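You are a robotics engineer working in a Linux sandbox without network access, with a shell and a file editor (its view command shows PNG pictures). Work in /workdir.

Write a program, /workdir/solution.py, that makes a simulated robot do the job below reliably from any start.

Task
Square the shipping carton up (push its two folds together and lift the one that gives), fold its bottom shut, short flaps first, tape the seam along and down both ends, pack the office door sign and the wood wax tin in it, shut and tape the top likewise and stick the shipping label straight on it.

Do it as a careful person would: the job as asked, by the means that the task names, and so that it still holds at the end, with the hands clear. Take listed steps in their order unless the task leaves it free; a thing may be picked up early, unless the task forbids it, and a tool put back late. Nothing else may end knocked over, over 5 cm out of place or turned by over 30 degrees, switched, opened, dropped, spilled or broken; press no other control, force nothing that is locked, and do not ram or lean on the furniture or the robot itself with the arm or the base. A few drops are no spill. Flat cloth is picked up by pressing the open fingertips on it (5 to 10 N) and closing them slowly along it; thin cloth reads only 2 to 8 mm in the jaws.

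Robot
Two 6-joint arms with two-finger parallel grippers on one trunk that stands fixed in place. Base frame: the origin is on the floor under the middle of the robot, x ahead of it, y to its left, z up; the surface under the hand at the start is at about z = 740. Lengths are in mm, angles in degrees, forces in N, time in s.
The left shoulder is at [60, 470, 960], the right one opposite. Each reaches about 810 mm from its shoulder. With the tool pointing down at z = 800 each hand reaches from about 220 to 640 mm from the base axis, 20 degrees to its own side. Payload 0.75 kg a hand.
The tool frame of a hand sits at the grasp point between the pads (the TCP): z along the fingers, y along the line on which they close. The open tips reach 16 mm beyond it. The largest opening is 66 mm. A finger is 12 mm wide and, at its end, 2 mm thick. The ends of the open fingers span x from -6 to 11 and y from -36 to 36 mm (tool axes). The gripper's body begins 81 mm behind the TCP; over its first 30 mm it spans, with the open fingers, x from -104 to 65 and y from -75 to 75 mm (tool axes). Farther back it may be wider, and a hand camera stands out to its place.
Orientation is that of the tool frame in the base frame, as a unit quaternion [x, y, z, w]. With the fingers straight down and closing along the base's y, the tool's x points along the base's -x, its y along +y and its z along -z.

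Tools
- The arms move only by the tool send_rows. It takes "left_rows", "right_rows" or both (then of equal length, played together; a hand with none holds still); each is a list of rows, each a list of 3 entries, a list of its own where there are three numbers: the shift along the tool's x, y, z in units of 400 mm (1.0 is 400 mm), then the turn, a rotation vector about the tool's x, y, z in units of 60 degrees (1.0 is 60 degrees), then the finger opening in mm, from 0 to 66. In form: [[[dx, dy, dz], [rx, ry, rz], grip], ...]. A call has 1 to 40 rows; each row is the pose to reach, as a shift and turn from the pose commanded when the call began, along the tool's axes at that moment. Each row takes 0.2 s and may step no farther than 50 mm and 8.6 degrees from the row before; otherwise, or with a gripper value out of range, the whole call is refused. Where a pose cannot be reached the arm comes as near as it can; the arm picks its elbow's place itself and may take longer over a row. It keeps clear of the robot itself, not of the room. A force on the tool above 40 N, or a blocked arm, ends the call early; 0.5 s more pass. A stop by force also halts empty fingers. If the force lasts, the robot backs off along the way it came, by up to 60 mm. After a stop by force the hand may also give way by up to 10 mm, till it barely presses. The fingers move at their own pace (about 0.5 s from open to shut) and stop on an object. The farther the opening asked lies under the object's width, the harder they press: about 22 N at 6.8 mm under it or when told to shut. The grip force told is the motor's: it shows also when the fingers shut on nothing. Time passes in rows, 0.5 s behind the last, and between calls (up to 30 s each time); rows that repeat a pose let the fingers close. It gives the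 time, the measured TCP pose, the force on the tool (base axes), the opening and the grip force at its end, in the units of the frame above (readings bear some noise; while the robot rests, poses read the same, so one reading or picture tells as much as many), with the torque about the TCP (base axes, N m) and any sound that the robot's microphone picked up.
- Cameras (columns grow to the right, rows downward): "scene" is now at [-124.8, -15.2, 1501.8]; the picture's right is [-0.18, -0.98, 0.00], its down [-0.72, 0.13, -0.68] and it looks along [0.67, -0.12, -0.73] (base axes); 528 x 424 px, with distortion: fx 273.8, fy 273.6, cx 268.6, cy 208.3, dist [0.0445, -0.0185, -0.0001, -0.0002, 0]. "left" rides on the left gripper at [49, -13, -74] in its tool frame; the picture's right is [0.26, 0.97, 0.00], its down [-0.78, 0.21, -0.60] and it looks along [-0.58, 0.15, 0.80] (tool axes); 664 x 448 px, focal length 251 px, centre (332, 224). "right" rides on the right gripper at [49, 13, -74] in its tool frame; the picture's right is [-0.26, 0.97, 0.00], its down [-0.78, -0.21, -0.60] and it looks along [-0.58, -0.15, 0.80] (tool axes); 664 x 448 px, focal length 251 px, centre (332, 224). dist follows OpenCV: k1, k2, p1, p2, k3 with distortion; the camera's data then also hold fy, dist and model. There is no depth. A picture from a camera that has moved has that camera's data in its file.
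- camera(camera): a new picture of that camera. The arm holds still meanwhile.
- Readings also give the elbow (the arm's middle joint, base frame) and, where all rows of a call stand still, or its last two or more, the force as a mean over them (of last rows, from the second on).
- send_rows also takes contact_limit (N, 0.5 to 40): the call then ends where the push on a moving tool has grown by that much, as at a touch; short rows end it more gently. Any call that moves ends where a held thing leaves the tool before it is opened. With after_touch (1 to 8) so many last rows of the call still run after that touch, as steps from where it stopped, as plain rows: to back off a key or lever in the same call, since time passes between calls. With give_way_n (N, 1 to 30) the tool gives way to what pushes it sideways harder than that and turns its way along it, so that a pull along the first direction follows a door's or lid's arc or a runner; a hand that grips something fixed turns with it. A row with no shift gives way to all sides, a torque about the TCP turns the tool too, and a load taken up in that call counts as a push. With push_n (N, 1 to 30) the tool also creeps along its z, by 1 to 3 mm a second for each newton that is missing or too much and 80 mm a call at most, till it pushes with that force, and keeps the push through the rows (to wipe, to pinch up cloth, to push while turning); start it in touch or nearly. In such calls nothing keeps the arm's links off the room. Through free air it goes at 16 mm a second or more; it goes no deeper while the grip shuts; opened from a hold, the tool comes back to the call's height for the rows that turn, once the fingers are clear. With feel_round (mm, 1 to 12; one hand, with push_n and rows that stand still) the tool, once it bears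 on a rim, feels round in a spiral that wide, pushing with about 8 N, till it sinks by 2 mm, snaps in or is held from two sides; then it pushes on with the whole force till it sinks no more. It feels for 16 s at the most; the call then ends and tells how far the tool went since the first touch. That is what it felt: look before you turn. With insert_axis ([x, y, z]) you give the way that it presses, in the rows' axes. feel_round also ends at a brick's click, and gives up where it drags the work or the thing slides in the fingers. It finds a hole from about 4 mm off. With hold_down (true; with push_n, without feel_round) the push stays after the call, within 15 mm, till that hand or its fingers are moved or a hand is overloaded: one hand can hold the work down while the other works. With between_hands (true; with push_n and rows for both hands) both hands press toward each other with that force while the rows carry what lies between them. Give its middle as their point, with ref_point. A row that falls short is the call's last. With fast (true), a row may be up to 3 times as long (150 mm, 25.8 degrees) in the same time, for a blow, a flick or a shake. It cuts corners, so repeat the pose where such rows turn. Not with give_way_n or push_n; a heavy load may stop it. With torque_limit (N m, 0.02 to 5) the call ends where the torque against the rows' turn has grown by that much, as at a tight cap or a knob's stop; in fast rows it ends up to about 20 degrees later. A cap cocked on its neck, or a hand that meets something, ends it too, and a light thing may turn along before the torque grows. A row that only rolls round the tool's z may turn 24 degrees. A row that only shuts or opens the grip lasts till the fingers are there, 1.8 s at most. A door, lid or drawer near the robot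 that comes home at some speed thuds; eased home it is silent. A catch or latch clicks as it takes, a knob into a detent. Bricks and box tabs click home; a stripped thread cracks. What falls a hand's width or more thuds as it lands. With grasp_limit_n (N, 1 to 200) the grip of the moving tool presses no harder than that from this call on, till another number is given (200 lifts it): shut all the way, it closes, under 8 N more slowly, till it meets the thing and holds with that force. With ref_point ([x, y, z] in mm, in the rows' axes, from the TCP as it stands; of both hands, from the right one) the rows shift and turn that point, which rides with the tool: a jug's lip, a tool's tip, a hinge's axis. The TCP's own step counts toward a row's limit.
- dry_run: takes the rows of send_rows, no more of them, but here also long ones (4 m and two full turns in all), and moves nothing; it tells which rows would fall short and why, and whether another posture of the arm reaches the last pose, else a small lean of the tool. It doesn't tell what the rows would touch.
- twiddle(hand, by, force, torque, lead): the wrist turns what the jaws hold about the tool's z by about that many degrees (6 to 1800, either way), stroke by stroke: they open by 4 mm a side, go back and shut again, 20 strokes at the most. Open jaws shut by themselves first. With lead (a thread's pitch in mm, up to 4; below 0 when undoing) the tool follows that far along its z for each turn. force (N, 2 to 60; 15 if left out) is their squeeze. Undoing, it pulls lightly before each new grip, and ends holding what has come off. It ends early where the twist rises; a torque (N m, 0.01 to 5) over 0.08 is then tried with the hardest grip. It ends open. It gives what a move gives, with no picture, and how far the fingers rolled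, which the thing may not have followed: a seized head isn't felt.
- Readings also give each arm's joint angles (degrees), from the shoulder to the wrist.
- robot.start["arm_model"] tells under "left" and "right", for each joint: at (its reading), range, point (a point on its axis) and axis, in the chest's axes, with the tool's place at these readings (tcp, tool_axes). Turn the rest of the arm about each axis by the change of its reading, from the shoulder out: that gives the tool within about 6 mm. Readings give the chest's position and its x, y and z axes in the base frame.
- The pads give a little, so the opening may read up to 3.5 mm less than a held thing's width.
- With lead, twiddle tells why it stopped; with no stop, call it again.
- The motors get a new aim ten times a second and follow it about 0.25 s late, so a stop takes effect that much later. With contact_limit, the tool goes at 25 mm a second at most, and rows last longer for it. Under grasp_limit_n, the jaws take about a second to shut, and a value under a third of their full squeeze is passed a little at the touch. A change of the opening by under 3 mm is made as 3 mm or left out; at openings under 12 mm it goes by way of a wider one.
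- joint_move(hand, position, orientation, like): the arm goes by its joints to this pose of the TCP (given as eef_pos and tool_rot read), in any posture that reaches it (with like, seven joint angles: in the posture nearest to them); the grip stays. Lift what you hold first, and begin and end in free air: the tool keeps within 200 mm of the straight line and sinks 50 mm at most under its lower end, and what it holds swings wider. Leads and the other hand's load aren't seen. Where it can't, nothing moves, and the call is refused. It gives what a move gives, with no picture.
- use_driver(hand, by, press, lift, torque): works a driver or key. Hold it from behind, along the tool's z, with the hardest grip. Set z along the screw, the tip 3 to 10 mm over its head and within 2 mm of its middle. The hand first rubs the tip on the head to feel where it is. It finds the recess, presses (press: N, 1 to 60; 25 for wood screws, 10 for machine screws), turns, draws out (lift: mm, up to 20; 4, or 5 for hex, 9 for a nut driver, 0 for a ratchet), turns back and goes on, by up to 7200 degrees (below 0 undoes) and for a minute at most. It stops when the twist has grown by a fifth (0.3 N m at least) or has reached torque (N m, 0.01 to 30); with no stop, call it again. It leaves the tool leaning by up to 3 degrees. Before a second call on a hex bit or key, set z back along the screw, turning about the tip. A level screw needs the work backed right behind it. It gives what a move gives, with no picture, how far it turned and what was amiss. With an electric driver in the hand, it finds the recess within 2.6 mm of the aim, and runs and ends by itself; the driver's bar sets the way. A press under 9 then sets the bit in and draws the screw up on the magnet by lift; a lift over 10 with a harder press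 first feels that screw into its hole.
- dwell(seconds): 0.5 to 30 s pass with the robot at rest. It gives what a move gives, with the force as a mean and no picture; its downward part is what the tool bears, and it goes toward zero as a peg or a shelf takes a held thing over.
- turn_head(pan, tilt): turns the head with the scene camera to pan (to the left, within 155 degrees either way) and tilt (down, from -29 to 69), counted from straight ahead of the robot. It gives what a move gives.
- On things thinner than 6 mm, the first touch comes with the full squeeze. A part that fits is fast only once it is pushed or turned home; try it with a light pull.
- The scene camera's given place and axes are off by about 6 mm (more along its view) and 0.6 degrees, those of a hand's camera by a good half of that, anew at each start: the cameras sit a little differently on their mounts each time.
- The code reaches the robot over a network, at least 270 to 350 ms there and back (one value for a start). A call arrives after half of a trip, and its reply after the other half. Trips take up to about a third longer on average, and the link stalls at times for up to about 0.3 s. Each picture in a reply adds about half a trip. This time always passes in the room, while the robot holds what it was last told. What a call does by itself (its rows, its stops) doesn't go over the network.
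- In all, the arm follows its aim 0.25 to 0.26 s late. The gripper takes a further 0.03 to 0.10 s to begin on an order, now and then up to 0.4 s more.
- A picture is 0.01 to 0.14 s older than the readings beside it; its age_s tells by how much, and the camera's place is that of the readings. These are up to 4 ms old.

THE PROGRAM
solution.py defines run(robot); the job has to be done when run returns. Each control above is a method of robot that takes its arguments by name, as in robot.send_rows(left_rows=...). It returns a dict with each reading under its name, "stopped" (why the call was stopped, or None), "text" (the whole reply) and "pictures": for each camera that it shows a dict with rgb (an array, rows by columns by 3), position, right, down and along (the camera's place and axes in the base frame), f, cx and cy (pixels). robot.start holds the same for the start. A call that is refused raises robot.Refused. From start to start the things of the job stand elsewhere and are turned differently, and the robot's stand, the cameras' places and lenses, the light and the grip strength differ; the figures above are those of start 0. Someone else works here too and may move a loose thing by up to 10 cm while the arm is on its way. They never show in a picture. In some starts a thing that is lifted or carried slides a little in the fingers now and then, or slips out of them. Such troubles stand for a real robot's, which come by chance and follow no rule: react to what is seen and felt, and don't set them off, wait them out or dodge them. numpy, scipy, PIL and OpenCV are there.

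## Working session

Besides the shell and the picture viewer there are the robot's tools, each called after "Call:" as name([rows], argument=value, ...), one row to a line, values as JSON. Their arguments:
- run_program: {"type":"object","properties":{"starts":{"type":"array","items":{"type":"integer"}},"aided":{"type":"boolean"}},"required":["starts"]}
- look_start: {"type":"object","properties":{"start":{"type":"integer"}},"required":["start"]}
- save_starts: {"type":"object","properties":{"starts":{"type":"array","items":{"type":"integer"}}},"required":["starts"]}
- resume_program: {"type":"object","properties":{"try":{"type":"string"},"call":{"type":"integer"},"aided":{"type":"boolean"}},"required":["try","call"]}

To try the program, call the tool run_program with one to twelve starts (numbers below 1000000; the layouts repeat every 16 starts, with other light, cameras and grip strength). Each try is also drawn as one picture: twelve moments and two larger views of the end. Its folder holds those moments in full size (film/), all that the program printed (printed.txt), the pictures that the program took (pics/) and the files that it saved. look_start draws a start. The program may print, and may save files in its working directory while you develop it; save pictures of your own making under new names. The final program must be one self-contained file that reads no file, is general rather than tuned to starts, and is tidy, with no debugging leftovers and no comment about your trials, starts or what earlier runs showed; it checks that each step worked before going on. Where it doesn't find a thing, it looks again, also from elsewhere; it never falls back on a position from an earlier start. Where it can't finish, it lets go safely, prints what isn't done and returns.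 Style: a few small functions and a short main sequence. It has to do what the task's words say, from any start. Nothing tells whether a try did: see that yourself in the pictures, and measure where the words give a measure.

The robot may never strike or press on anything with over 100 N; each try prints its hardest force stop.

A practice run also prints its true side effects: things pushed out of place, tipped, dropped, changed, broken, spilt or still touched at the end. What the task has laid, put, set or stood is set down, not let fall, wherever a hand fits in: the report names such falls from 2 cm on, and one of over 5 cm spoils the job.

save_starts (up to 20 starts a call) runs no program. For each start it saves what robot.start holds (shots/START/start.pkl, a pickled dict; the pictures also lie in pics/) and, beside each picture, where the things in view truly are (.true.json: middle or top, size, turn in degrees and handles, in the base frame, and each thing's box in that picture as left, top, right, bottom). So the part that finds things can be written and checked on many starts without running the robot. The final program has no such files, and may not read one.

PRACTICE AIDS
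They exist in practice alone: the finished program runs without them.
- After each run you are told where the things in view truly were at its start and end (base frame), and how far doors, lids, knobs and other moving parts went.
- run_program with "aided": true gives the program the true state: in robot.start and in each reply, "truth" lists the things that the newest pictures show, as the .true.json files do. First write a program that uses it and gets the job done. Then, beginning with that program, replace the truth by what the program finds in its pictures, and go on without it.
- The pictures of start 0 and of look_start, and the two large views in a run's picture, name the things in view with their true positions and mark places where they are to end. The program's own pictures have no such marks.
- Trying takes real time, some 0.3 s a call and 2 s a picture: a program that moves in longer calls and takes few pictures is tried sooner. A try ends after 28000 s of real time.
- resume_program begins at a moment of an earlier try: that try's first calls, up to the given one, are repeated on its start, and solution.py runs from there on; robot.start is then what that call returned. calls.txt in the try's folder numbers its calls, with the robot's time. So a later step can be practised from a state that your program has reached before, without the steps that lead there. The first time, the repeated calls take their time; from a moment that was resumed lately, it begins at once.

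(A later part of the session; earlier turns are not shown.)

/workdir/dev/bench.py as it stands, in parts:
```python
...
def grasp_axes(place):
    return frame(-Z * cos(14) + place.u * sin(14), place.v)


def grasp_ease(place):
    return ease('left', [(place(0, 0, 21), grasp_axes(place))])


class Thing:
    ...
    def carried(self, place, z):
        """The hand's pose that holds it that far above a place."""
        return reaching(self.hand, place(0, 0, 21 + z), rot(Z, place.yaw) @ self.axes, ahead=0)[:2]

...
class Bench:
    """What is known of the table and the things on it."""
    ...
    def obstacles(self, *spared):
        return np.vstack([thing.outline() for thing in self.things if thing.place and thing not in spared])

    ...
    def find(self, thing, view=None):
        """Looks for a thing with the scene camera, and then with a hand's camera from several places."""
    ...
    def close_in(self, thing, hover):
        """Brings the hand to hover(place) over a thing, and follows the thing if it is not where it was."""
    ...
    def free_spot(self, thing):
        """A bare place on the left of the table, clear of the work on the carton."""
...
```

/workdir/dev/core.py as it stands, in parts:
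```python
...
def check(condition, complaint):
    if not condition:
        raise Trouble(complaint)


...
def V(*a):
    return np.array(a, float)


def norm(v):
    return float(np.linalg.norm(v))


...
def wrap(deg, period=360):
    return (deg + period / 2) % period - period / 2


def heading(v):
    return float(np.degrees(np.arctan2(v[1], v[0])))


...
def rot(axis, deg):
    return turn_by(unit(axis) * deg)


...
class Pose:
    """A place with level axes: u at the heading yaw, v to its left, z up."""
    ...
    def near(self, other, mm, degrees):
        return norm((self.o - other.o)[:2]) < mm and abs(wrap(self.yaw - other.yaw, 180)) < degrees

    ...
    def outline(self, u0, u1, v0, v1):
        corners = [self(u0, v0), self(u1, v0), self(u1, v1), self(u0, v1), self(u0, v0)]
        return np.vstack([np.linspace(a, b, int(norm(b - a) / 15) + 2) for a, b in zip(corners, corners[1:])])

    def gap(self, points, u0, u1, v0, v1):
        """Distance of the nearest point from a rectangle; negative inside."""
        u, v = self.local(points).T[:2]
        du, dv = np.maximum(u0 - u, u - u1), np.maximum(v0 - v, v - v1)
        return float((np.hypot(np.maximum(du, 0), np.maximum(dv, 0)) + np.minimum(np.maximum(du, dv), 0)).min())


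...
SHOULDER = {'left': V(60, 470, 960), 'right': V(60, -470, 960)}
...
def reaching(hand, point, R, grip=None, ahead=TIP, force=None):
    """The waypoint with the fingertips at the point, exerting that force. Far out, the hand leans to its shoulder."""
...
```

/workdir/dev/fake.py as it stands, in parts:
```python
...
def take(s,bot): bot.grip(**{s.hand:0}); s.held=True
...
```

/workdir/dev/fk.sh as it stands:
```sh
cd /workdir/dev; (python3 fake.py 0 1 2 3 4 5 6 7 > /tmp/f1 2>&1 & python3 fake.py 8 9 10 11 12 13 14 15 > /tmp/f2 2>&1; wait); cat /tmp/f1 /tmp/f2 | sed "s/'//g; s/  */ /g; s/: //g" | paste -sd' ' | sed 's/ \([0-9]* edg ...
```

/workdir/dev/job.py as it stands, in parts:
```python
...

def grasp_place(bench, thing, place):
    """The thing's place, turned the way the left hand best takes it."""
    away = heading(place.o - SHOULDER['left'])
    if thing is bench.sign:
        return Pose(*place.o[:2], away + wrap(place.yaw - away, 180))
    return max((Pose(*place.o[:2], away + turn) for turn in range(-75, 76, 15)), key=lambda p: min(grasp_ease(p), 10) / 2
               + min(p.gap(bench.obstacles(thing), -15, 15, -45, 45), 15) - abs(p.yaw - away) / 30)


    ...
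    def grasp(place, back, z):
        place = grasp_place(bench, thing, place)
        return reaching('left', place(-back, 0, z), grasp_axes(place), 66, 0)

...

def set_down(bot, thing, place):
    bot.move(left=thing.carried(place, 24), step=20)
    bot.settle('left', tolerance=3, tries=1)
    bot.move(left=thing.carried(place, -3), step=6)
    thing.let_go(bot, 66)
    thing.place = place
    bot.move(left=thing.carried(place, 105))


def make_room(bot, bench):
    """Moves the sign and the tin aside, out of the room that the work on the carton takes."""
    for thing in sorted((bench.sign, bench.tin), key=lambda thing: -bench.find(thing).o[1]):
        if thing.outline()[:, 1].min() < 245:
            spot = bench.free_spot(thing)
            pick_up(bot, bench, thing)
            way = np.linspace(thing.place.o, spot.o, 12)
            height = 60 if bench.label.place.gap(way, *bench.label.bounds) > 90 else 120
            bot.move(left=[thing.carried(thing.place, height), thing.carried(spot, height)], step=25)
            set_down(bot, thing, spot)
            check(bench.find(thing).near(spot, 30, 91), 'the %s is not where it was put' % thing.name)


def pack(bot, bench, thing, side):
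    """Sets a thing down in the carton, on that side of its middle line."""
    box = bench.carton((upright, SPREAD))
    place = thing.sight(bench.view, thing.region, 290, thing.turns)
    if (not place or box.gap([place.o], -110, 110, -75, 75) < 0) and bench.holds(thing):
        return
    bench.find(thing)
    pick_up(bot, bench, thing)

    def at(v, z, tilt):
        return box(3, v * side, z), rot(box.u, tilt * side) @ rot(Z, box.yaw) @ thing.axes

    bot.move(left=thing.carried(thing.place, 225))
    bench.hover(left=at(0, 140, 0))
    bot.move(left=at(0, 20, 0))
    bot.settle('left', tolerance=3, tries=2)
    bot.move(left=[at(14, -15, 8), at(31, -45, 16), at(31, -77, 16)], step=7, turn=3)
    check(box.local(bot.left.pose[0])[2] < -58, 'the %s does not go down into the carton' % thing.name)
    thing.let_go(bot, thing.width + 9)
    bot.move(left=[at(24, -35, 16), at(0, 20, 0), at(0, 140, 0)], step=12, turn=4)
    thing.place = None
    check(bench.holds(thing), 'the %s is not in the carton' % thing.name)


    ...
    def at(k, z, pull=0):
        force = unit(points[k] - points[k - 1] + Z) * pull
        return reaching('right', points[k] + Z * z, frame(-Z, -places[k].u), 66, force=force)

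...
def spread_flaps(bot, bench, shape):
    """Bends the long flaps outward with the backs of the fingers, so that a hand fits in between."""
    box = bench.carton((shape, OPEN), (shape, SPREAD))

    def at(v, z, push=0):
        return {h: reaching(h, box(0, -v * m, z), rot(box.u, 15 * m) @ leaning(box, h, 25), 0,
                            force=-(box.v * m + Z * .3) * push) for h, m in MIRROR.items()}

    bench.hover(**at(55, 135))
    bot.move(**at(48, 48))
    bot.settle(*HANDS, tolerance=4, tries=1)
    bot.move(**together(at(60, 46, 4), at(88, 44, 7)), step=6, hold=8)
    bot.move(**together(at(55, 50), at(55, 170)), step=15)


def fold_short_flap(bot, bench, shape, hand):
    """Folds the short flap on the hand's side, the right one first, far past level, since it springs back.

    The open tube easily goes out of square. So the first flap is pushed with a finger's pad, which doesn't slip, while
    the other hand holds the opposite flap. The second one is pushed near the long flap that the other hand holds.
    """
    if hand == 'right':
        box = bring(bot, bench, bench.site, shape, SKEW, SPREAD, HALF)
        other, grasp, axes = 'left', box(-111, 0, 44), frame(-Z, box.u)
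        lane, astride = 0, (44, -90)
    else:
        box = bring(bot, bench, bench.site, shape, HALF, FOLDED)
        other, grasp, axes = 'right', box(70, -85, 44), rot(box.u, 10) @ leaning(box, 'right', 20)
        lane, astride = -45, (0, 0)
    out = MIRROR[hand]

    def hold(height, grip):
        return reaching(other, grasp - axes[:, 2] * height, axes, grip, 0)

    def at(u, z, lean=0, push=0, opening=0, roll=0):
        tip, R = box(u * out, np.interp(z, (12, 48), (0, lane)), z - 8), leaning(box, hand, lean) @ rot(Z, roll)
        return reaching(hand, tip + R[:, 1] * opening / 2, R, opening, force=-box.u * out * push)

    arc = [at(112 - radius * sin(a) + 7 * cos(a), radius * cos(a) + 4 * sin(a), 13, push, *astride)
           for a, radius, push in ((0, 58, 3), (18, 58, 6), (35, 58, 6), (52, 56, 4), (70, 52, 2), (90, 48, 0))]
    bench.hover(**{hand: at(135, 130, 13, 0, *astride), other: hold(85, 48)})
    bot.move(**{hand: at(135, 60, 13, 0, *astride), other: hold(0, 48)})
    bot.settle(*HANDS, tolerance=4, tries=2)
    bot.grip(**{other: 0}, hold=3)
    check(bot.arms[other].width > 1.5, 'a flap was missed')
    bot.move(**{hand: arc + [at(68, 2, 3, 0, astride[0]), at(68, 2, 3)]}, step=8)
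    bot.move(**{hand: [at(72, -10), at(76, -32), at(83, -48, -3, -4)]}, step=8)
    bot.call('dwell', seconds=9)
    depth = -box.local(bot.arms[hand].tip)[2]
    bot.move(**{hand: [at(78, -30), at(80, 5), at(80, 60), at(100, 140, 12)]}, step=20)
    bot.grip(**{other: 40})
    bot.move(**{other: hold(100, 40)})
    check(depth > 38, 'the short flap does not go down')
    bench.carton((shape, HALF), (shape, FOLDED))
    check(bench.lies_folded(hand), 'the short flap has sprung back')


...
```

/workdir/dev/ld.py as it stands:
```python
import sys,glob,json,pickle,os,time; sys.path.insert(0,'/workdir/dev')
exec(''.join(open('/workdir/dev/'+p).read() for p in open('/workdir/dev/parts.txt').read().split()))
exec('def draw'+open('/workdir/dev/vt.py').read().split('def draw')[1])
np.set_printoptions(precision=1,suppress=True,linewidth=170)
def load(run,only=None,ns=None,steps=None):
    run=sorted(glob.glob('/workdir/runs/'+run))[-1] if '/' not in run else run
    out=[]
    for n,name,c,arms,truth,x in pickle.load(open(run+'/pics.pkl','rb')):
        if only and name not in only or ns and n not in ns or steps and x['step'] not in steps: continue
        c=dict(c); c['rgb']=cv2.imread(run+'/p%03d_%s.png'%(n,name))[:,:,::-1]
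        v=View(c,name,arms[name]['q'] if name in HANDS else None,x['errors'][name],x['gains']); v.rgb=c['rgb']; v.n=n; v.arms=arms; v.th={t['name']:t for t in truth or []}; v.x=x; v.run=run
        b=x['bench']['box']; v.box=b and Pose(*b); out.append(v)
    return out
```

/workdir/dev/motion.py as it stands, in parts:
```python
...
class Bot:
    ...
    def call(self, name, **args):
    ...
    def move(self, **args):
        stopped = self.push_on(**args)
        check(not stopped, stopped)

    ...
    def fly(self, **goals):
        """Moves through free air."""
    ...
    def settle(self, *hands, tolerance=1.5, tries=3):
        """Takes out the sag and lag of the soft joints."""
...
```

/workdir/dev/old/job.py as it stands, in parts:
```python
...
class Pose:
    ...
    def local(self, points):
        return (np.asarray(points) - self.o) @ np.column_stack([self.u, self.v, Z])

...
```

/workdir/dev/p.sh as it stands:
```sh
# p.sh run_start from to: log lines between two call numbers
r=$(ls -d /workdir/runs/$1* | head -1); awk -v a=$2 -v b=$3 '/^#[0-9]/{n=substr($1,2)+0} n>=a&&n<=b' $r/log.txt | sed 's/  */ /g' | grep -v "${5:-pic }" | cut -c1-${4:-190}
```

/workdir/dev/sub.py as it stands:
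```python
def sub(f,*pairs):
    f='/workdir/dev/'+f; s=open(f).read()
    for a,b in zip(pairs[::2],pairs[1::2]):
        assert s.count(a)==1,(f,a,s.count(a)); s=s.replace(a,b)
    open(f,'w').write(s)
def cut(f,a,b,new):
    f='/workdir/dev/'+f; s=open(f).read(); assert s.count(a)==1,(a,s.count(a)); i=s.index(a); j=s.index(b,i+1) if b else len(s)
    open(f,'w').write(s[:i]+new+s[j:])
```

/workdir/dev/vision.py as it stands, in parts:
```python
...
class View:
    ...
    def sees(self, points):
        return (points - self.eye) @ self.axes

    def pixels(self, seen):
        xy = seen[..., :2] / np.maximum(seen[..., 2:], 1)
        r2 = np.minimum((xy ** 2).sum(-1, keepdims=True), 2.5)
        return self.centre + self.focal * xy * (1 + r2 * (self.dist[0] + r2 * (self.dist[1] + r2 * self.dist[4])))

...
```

```bash
cd /workdir/dev; cat > e.py <<'EOF'
from sub import sub,cut
sub('job.py',"lane, astride = 0, (44, -90)","lane, astride, shift = 0, (44, -90), -6","lane, astride = -45, (0, 0)","lane, astride, shift = -45, (0, 0), 0",
"np.interp(z, (12, 48), (0, lane))","np.interp(z, (12, 48), (shift, lane))",
'''    bot.move(**{hand: [at(72, -10), at(76, -32), at(83, -48, -3, -4)]}, step=8)
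    bot.call('dwell', seconds=9)
    depth = -box.local(bot.arms[hand].tip)[2]
''','''    for _ in range(3):
        bot.move(**{hand: [at(72, -10), at(76, -32), at(83, -48, -3, -4)]}, step=8)
        _, aside, depth = box.local(bot.arms[hand].tip) * V(1, 1, -1)
        if depth > 32:
            break
        # The gripper's body has come down on a long flap, which tips the fingers toward that flap.
        shift -= 11 * np.sign(aside - shift)
        bot.move(**{hand: at(70, 4)}, step=10)
    bot.call('dwell', seconds=9)
''',"depth > 38","depth > 32",
"force=-(box.v * m + Z * .3) * push)","force=-(box.v * m + Z * .3) * push * (1 - .16 * m))","at(88, 44, 7)","at(88, 44, 8.3)")
EOF
python3 e.py; sh p.sh 090_start18 1 200 125 | sed 's/ [lrBf][bt]f=[-0-9]*//g; s/ lw=[0-9]*//; s/ C\[.*//' | grep -v "back_off\|withdraw\| find " | sed -n '6,60p'
```

```text
=== 2 make room #40 82s
 SIGHT door sign scene 0.79 [352 72 37] err [ 6.8 1.9 -1.5]
 SIGHT wax tin scene 0.81 [297 226 0] err [ 3.1 1.7 -0. ]
#44 89s close_in L[284 267 859] e[-4 8 -6] F[-2 2 1] w66
 SIGHT wax tin left 0.94 [300 227 -1] err [ 6.5 2.7 -0. ]
#46 91s pick_up L[296 233 790] e[-4 6 -5] F[-2 2 0] w66
#47 92s pick_up L[300 228 792] e[0 1 -3] F[-1 1 0] w66
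#48 93s pick_up L[300 227 792] e[-1 0 -3] F[-1 1 -2] w66
#49 94s pick_up L[300 225 794] e[-1 -2 -1] F[0 -1 -2] w66
#50 95s pick_up L[307 221 770] e[6 -6 9] F[1 1 2] w66
#51 97s pick_up L[306 220 769] e[6 -6 8] F[1 0 5] w52
#52 99s pick_up L[299 225 819] e[-2 -1 -2] F[-1 0 -3] w52
#53 102s make_room L[294 323 826] e[2 -7 5] F[3 -2 -2] w52
#54 103s set_down L[297 322 795] e[5 -8 10] F[1 -1 2] w52
#55 104s set_down L[291 330 784] e[-1 0 -1] F[0 -1 1] w52
#56 106s set_down L[296 328 767] e[4 -2 9] F[-8 4 30] w52
#57 109s set_down L[296 328 766] e[4 -2 8] F[0 0 0] w66
#58 110s set_down L[287 335 858] e[-5 5 -8] F[0 0 -2] w66
 SIGHT wax tin scene 0.82 [288 331 0] err [ 2.2 2.6 -0. ]
#62 120s close_in L[330 212 926] e[-3 7 -7] F[-3 3 -1] w66
#63 124s close_in L[378 100 856] e[-2 7 -9] F[-3 4 0] w66
 SIGHT door sign left 0.88 [349 69 39] err [ 4.4 -0.9 -0.4]
#65 126s pick_up L[351 72 792] e[2 3 -3] F[2 -1 1] w66
#66 127s pick_up L[350 71 791] e[0 2 -4] F[1 -1 1] w66
#67 128s pick_up L[348 70 790] e[-2 1 -5] F[3 -2 -1] w66
#68 129s pick_up L[346 71 790] e[-3 2 -5] F[0 0 -1] w66
#69 130s pick_up L[350 68 779] e[0 -1 18] F[-3 8 21] w66
#70 132s pick_up L[351 64 779] e[2 -5 18] F[-3 5 17] w0
*** TROUBLE the door sign was missed
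 SIGHT door sign scene 0.79 [389 133 47] err [ 7.7 2.7 -1.1]
 SIGHT wax tin scene 0.80 [288 331 0] err [ 2.4 2.6 -0. ]
#80 158s close_in L[360 243 917] e[-3 7 -7] F[-3 3 0] w66
#81 160s close_in L[410 166 857] e[-3 8 -8] F[-4 4 0] w66
 SIGHT door sign left 0.87 [386 129 48] err [ 4.7 -1.4 -0.2]
#83 162s pick_up L[406 143 830] e[0 0 0] F[1 -2 2] w66 STOP row 3 (left hand): the force on the tool passed its limit a
*** TROUBLE stopped in row 3 (left hand): the force on the tool passed its limit at 51 N (the readings are from after the sto
 SIGHT door sign scene 0.80 [389 133 47] err [ 8. 3. -1.1]
 SIGHT wax tin scene 0.82 [288 331 0] err [ 2.1 2.8 -0. ]
#95 190s close_in L[361 241 917] e[-3 5 -7] F[-3 2 -1] w66
#96 192s close_in L[410 165 857] e[-3 7 -8] F[-4 3 0] w66
 SIGHT door sign left 0.88 [386 128 48] err [ 4.8 -1.6 -0.1]
#98 194s pick_up L[406 145 830] e[0 0 0] F[-1 -1 2] w66 STOP row 3 (left hand): the force on the tool passed its limit a
*** TROUBLE stopped in row 3 (left hand): the force on the tool passed its limit at 45 N (the readings are from after the sto
*** FAILED
=== end 2 #106 214s
```

```bash
cd /workdir/dev; ls ../runs/090_start18/film | paste -sd' '; python3 - <<'EOF'
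from PIL import Image
import glob
r='/workdir/runs/090_start18/'
fs=sorted(glob.glob(r+'film/*'))
ims=[Image.open(f).convert('RGB').crop((150,90,400,260)).resize((500,340),Image.LANCZOS) for f in (fs[7],fs[9])]+[Image.open(r+f).convert('RGB').resize((500,340)) for f in('p064_left.png','p082_left.png')]
W=Image.new('RGB',(1000,680))
for k,i in enumerate(ims): W.paste(i,(k%2*500,k//2*340))
W.save('/tmp/m.png')
EOF
```

```text
00_0s.png 01_20s.png 02_38s.png 03_64s.png 04_83s.png 05_91s.png 06_110s.png 07_128s.png 08_151s.png 09_171s.png 10_183s.png 11_214s.png
```

View /tmp/m.png

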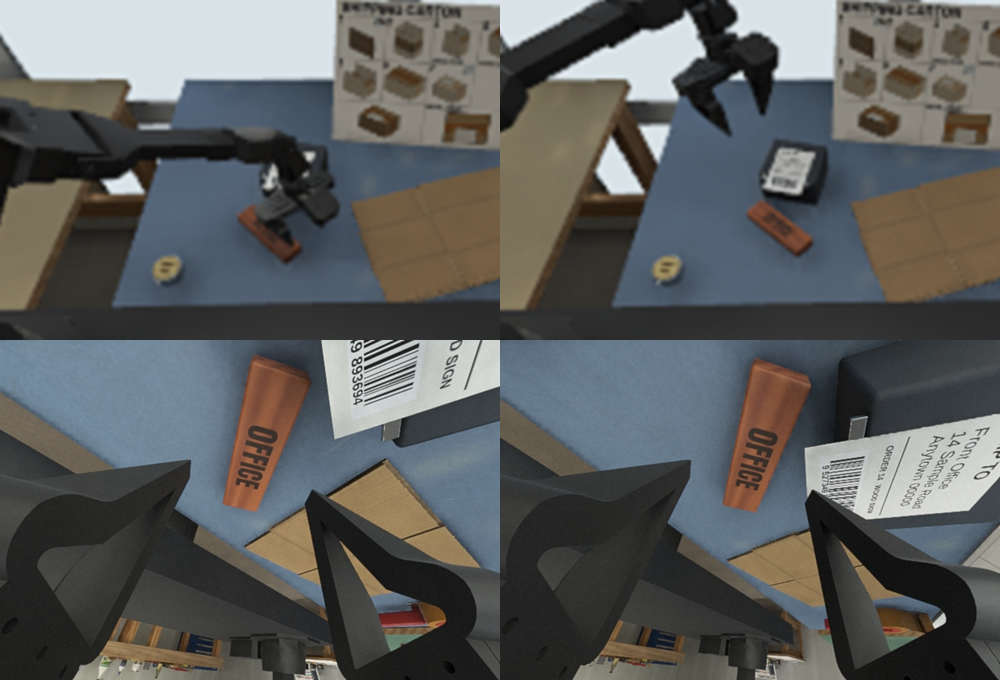

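```bash
cd /workdir/dev; grep -n -A2 "^def wrap" core.py; cat > e.py <<'EOF'
from sub import sub,cut
cut('job.py','def grasp_place','def set_down','''def grasp_room(bench, thing, place):
    """The gap between the other things and the hand that grasps there. The feeder stands as high as its camera."""
    feeder = bench.label.outline()
    return min(place.gap(bench.obstacles(thing), -15, 15, -45, 45), place.gap(feeder, -25, 10, -55, 55),
               place.gap(feeder, -85, 0, -30, 5))


def grasp_place(bench, thing, place, shifts):
    """Where the left hand best takes the thing, at one of these shifts along it, and turned which way."""
    def merit(grasp):
        return min(grasp_ease(grasp), 10) + min(grasp_room(bench, thing, grasp), 10) - abs(grasp.yaw - away) / 30 \\
            - norm(grasp.o - place.o) / 10

    away = heading(place.o - SHOULDER['left'])
    if thing is bench.tin:
        return max((Pose(*place.o[:2], away + turn) for turn in range(-105, 106, 15)), key=merit)
    return max((Pose(*place(shift)[:2], away + wrap(place.yaw + flip - away, 360)) for flip in (0, 180) for shift in shifts),
               key=merit)


def pick_up(bot, bench, thing, shifts=(0,)):
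    """Picks the sign or the tin up, and tells how far from its middle."""
    def over(place):
        place = grasp_place(bench, thing, place, shifts)
        return reaching('left', place(-35, 0, 125), grasp_axes(place), 66, 0)

    middle = bench.close_in(thing, over)
    place = thing.place = grasp_place(bench, thing, middle, shifts)
    thing.axes = rot(Z, -place.yaw) @ reaching('left', place(0, 0, 21), grasp_axes(place), ahead=0)[1]
    bot.fly(left=thing.carried(place, 95))
    bot.move(left=thing.carried(place, 34), step=15)
    bot.settle('left')
    bot.move(left=thing.carried(place, 0), step=10)
    thing.take(bot)
    bot.move(left=thing.carried(place, 60), step=15)
    return -place.local(middle.o)[0]


''')
cut('job.py','def make_room','def pack','''def put_aside(bot, bench, thing):
    spot = bench.free_spot(thing)
    shift = pick_up(bot, bench, thing, range(-45, 46, 15))
    height = 60 if bench.label.place.gap(np.linspace(thing.place.o, spot.o, 12), *bench.label.bounds) > 120 else 120
    bot.move(left=[thing.carried(thing.place, height), thing.carried(spot, height)], step=25)
    set_down(bot, thing, Pose(*spot(shift)[:2], spot.yaw))
    check(bench.find(thing).near(spot, 30, 91), 'the %s is not where it was put' % thing.name)


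def make_room(bot, bench):
    """Moves the sign and the tin aside, out of the room that the work on the carton takes."""
    for thing in sorted((bench.sign, bench.tin), key=lambda thing: -bench.find(thing).o[1]):
        if thing.outline()[:, 1].min() < 245:
            put_aside(bot, bench, thing)


''')
sub('job.py','''    bench.find(thing)
    pick_up(bot, bench, thing)
''','''    if grasp_room(bench, thing, grasp_place(bench, thing, bench.find(thing), [0])) < -5:
        put_aside(bot, bench, thing)
    pick_up(bot, bench, thing)
''')
EOF
python3 e.py; cat > a.py <<'EOF'
from ld import *
b=Bench(None); b.label.place=Pose(484,110,-13); b.tin.place=Pose(288,331,0)
for p in Pose(349,69,39),Pose(386,128,48),Pose(400,300,0):
    g=grasp_place(b,b.sign,p,range(-45,46,15)); print(g.values,grasp_room(b,b.sign,g),grasp_ease(g))
EOF
python3 a.py; sh fk.sh | cut -c1-150 | sed 's/set_down:l=3(straight@75.)//' | paste -sd' '; sh p.sh 090_start41 640 700 110 | sed 's/ [lrBf][bt]f=[-0-9]*//g; s/ lw=[0-9]*//; s/ C\[.*//' | head -24; grep -B2 -A1 SLOW ../runs/090_start2[89]/log.txt | cut -c20-110
```

```text
43:def wrap(deg, period=360):
44-    return (deg + period / 2) % period - period / 2
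45-
[349.  69.  39.] 33.343701534413604 23.358541658588706
[355.9  94.6  48. ] 11.540172841480246 25.08257829694353
[400. 300.  -0.] 70.0 13.161759767195903
0 edge 236.0  1284s  1 edge 244.0  1274s  2 edge 226.0  1291s  3 edge 274.0  1286s pick_up:l=4(q1+@761)  4 edge 236.0  1276s  5 edge 272.0  1287s  6 edge 320.0  TROUBLE make room the door sign is not where it was put  1294s  7 edge 234.0  1278s  8 edge 288.0  1268s  take_gun:r=4(straight@792) 9 edge 226.0  1276s  10 edge 298.0  1284s  11 edge 230.0  1250s  12 edge 232.0  1273s  13 edge 328.0  1281s  hold_aside:l=3(q1+@812) 14 edge 222.0  1282s  15 edge 224.0  1278s 
#640 1564s lay_label L[324 -64 918] e[0 2 -8] F[1 1 1] w0
#641 1566s lay_label L[323 -65 920] e[0 1 -7] F[0 2 -1] w0
#642 1567s lay_label L[323 -66 921] e[-1 0 -5] F[0 0 -1] w0
#644 1568s lay_label L[323 -66 922] e[-1 -1 -4] F[0 0 -2] w0
#645 1572s lay_label L[306 -56 866] e[-3 -2 12] F[-1 1 2] w0
#646 1576s press_label R[389 -125 933] e[-3 -6 -10] F[-3 -2 -1] w0
#647 1578s press_label R[394 -122 884] e[1 -2 -4] F[0 0 2] w0
#648 1580s press_label R[392 -123 861] e[2 -2 5] F[-4 -5 15] w0
#649 1581s press_label R[389 -125 868] e[-5 -5 -20] F[2 1 -1] w0
#650 1584s press_label R[372 -107 861] e[2 -1 4] F[-1 -5 13] w0
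#651 1586s press_label R[369 -110 867] e[-6 -5 -22] F[1 0 -3] w0
#652 1588s press_label R[355 -95 862] e[1 -1 6] F[-2 -3 16] w0
#653 1590s lay_label L[307 -56 864] e[-1 -2 10] F[0 1 0] w12
#654 1592s lay_label L[282 -35 862] e[1 -3 3] F[1 -3 -2] w12
#655 1594s lay_label L[238 -5 940] e[0 -6 6] F[0 -4 -2] w12
 SLOW 95 s real
#656 1596s press_label R[353 -96 870] e[-5 -4 -19] F[0 -1 -2] w0
 SLOW 391 s real
Traceback (most recent call last):
 File "solution.py", line 1899, in run
 if not persist(bot,bench,logged,*args): print('FAILED at',name); P_('*** FAILED'); break
 ~~~~~~~^^^^^^^^^^^^^^^^^^^^^^^^
 File "solution.py", line 1714, in persist
 step(bot, bench, *args)
/log.txt-#571 1366s lay_label L[284 -26 863] e[3 1 4] F[1 -4 -2] w12  Btf=90 C[284 -176 792
/log.txt-#572 1369s lay_label L[239 4 942] e[1 -2 8] F[0 -3 -1] w12  Btf=90 C[284 -176 792]
/log.txt:   SLOW 26 s real
/log.txt-#573 1370s press_label R[355 -91 868] e[-4 -5 -21] F[1 1 -2] w0  Btf=90 C[284 -176

/log.txt-#595 1466s lay_label L[378 -76 860] e[3 0 1] F[2 -4 -3] w12  Btf=90 C[348 -218 793
/log.txt-#596 1468s lay_label L[344 -36 941] e[4 -3 7] F[2 -2 -2] w12  Btf=90 C[348 -218 79
/log.txt:   SLOW 57 s real
/log.txt-#597 1470s press_label R[430 -156 867] e[-6 -5 -22] F[0 0 -2] w0  Btf=90 C[348 -21
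```

```bash
cd /workdir/dev; cat > lab.py <<'EOF'
from ld import *
ims=[]
for run in sorted(glob.glob('/workdir/runs/%s_*'%sys.argv[1])):
    vs=load(run,['scene'],None,[18])
    if not vs: continue
    v=vs[-1]; c=v.pixels(v.sees(v.box.o)).astype(int)
    im=cv2.resize(np.ascontiguousarray(v.rgb[c[1]-42:c[1]+48,c[0]-45:c[0]+45,::-1]),None,fx=2.8,fy=2.8,interpolation=cv2.INTER_CUBIC)
    cv2.putText(im,run.split('start')[1],(3,16),0,.6,(0,255,255),1); ims.append(im)
ims+=[ims[0]*0]*(-len(ims)%5)
cv2.imwrite('/tmp/m.png',np.vstack([np.hstack(ims[k:k+5]) for k in range(0,len(ims),5)]))
EOF
python3 lab.py 090; python3 - <<'EOF'
import cv2,glob,numpy as np
m=cv2.imread('/tmp/m.png'); f=cv2.imread(sorted(glob.glob('/workdir/runs/090_start41/film/*'))[-1])
m[252:,-252:]=cv2.resize(f[170:260,315:405],(252,252),interpolation=cv2.INTER_CUBIC); cv2.imwrite('/tmp/m.png',m)
EOF
```

```text
(no output)
```

View /tmp/m.png

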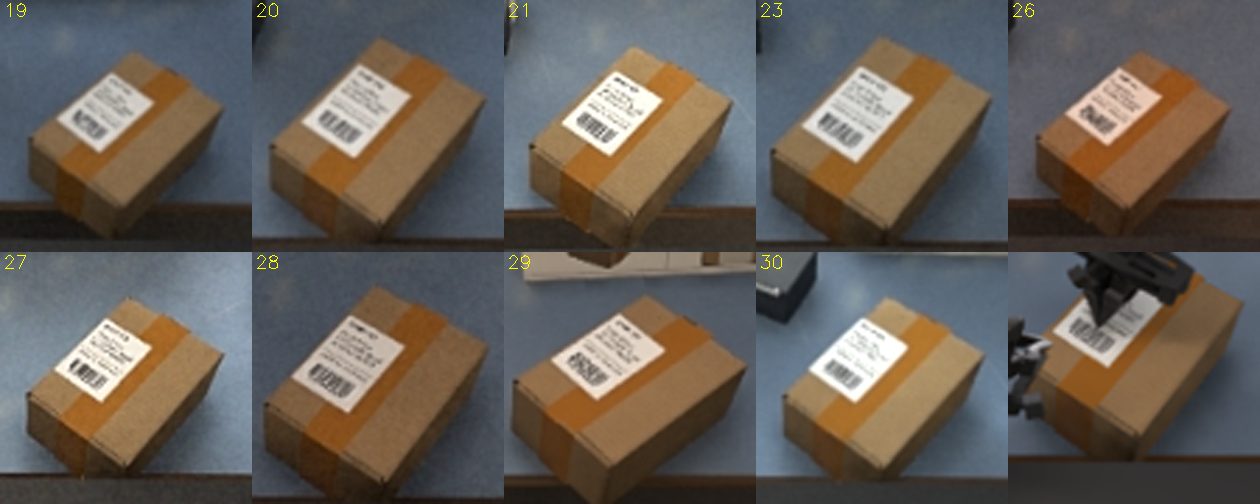

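```bash
cd /workdir; ls; ls dev; ls runs | tail -15; wc dev/core.py dev/motion.py dev/vision.py dev/bench.py dev/job.py; cat dev/mk.py
```

```text
dev
pics
runs
shots
solution.py
start0
a.py
bench.py
c1.py
c2.py
c3.py
c4.py
c5.py
c6.py
c7.py
cal.py
cal2.py
core.py
dbg.py
e.py
e1.py
e2.py
e3.py
e4.py
e5.py
e6.py
e7.py
e8.py
edges.json
fake.py
fk.sh
fr.py
fr2.py
fr3.py
fr4.py
fr5.py
g1.py
g2.py
g3.py
job.py
l.sh
lab.py
lay.py
layouts.json
ld.py
lib0.py
lib1.py
log.sh
m1.py
m2.py
m3.py
mk.py
mont.py
motion.py
off.py
old
ov.py
p.sh
parts.txt
s.sh
show.py
sq.sh
sub.py
t.sh
t1.py
t2.py
t3.py
t4.py
t5.py
t6.py
v.sh
vision.py
vt.py
x1.py
087_start3
088_start13
089_start7
090_start18
090_start19
090_start20
090_start21
090_start22
090_start23
090_start26
090_start27
090_start28
090_start29
090_start30
090_start41
  188   898  6052 dev/core.py
  241  1274 10632 dev/motion.py
  301  2056 14492 dev/vision.py
  239  1618 12120 dev/bench.py
  806  4589 35952 dev/job.py
 1775 10435 79248 total
import sys,glob,pickle,base64,os
# mk.py LAST [run call] | mk.py final | mk.py x.py run call   (x.py defines exp(bot,bench); call is a picture or step mark)
a=sys.argv[1:]
open('/workdir/solution.py','w').write('def run(robot): raise SystemExit("build failed")')
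parts=[p for p in open('/workdir/dev/parts.txt').read().split()]
src=''.join(open('/workdir/dev/'+p).read() for p in parts+['dbg.py']*(a[0]!='final'))
if a[0].endswith('.py'): src+='\n'+open('/workdir/dev/'+a[0]).read()
elif a[0]!='final': src+='\nLAST=%s\n'%a[0]
if len(a)>1:
    run=sorted(glob.glob('/workdir/runs/'+a[1]+'*'))[-1]; n=int(a[2])
    st=pickle.load(open(run+'/states.pkl','rb')).get(n)
    if st is None:
        ps=pickle.load(open(run+'/pics.pkl','rb')); _,name,c,arms,truth,x=[p for p in ps if p[0]==n][0]
        gains={p[1]:p[5]['gains'] for p in ps if p[5]['gains'] is not None}
        st=pickle.dumps((arms,x['errors'],gains,x['bench'],n,x['step']))
    src+='\nRESUME=%r\n'%base64.b64encode(st).decode()
    print(run)
open('/workdir/solution.py','w').write(src); compile(src,'s','exec')
```

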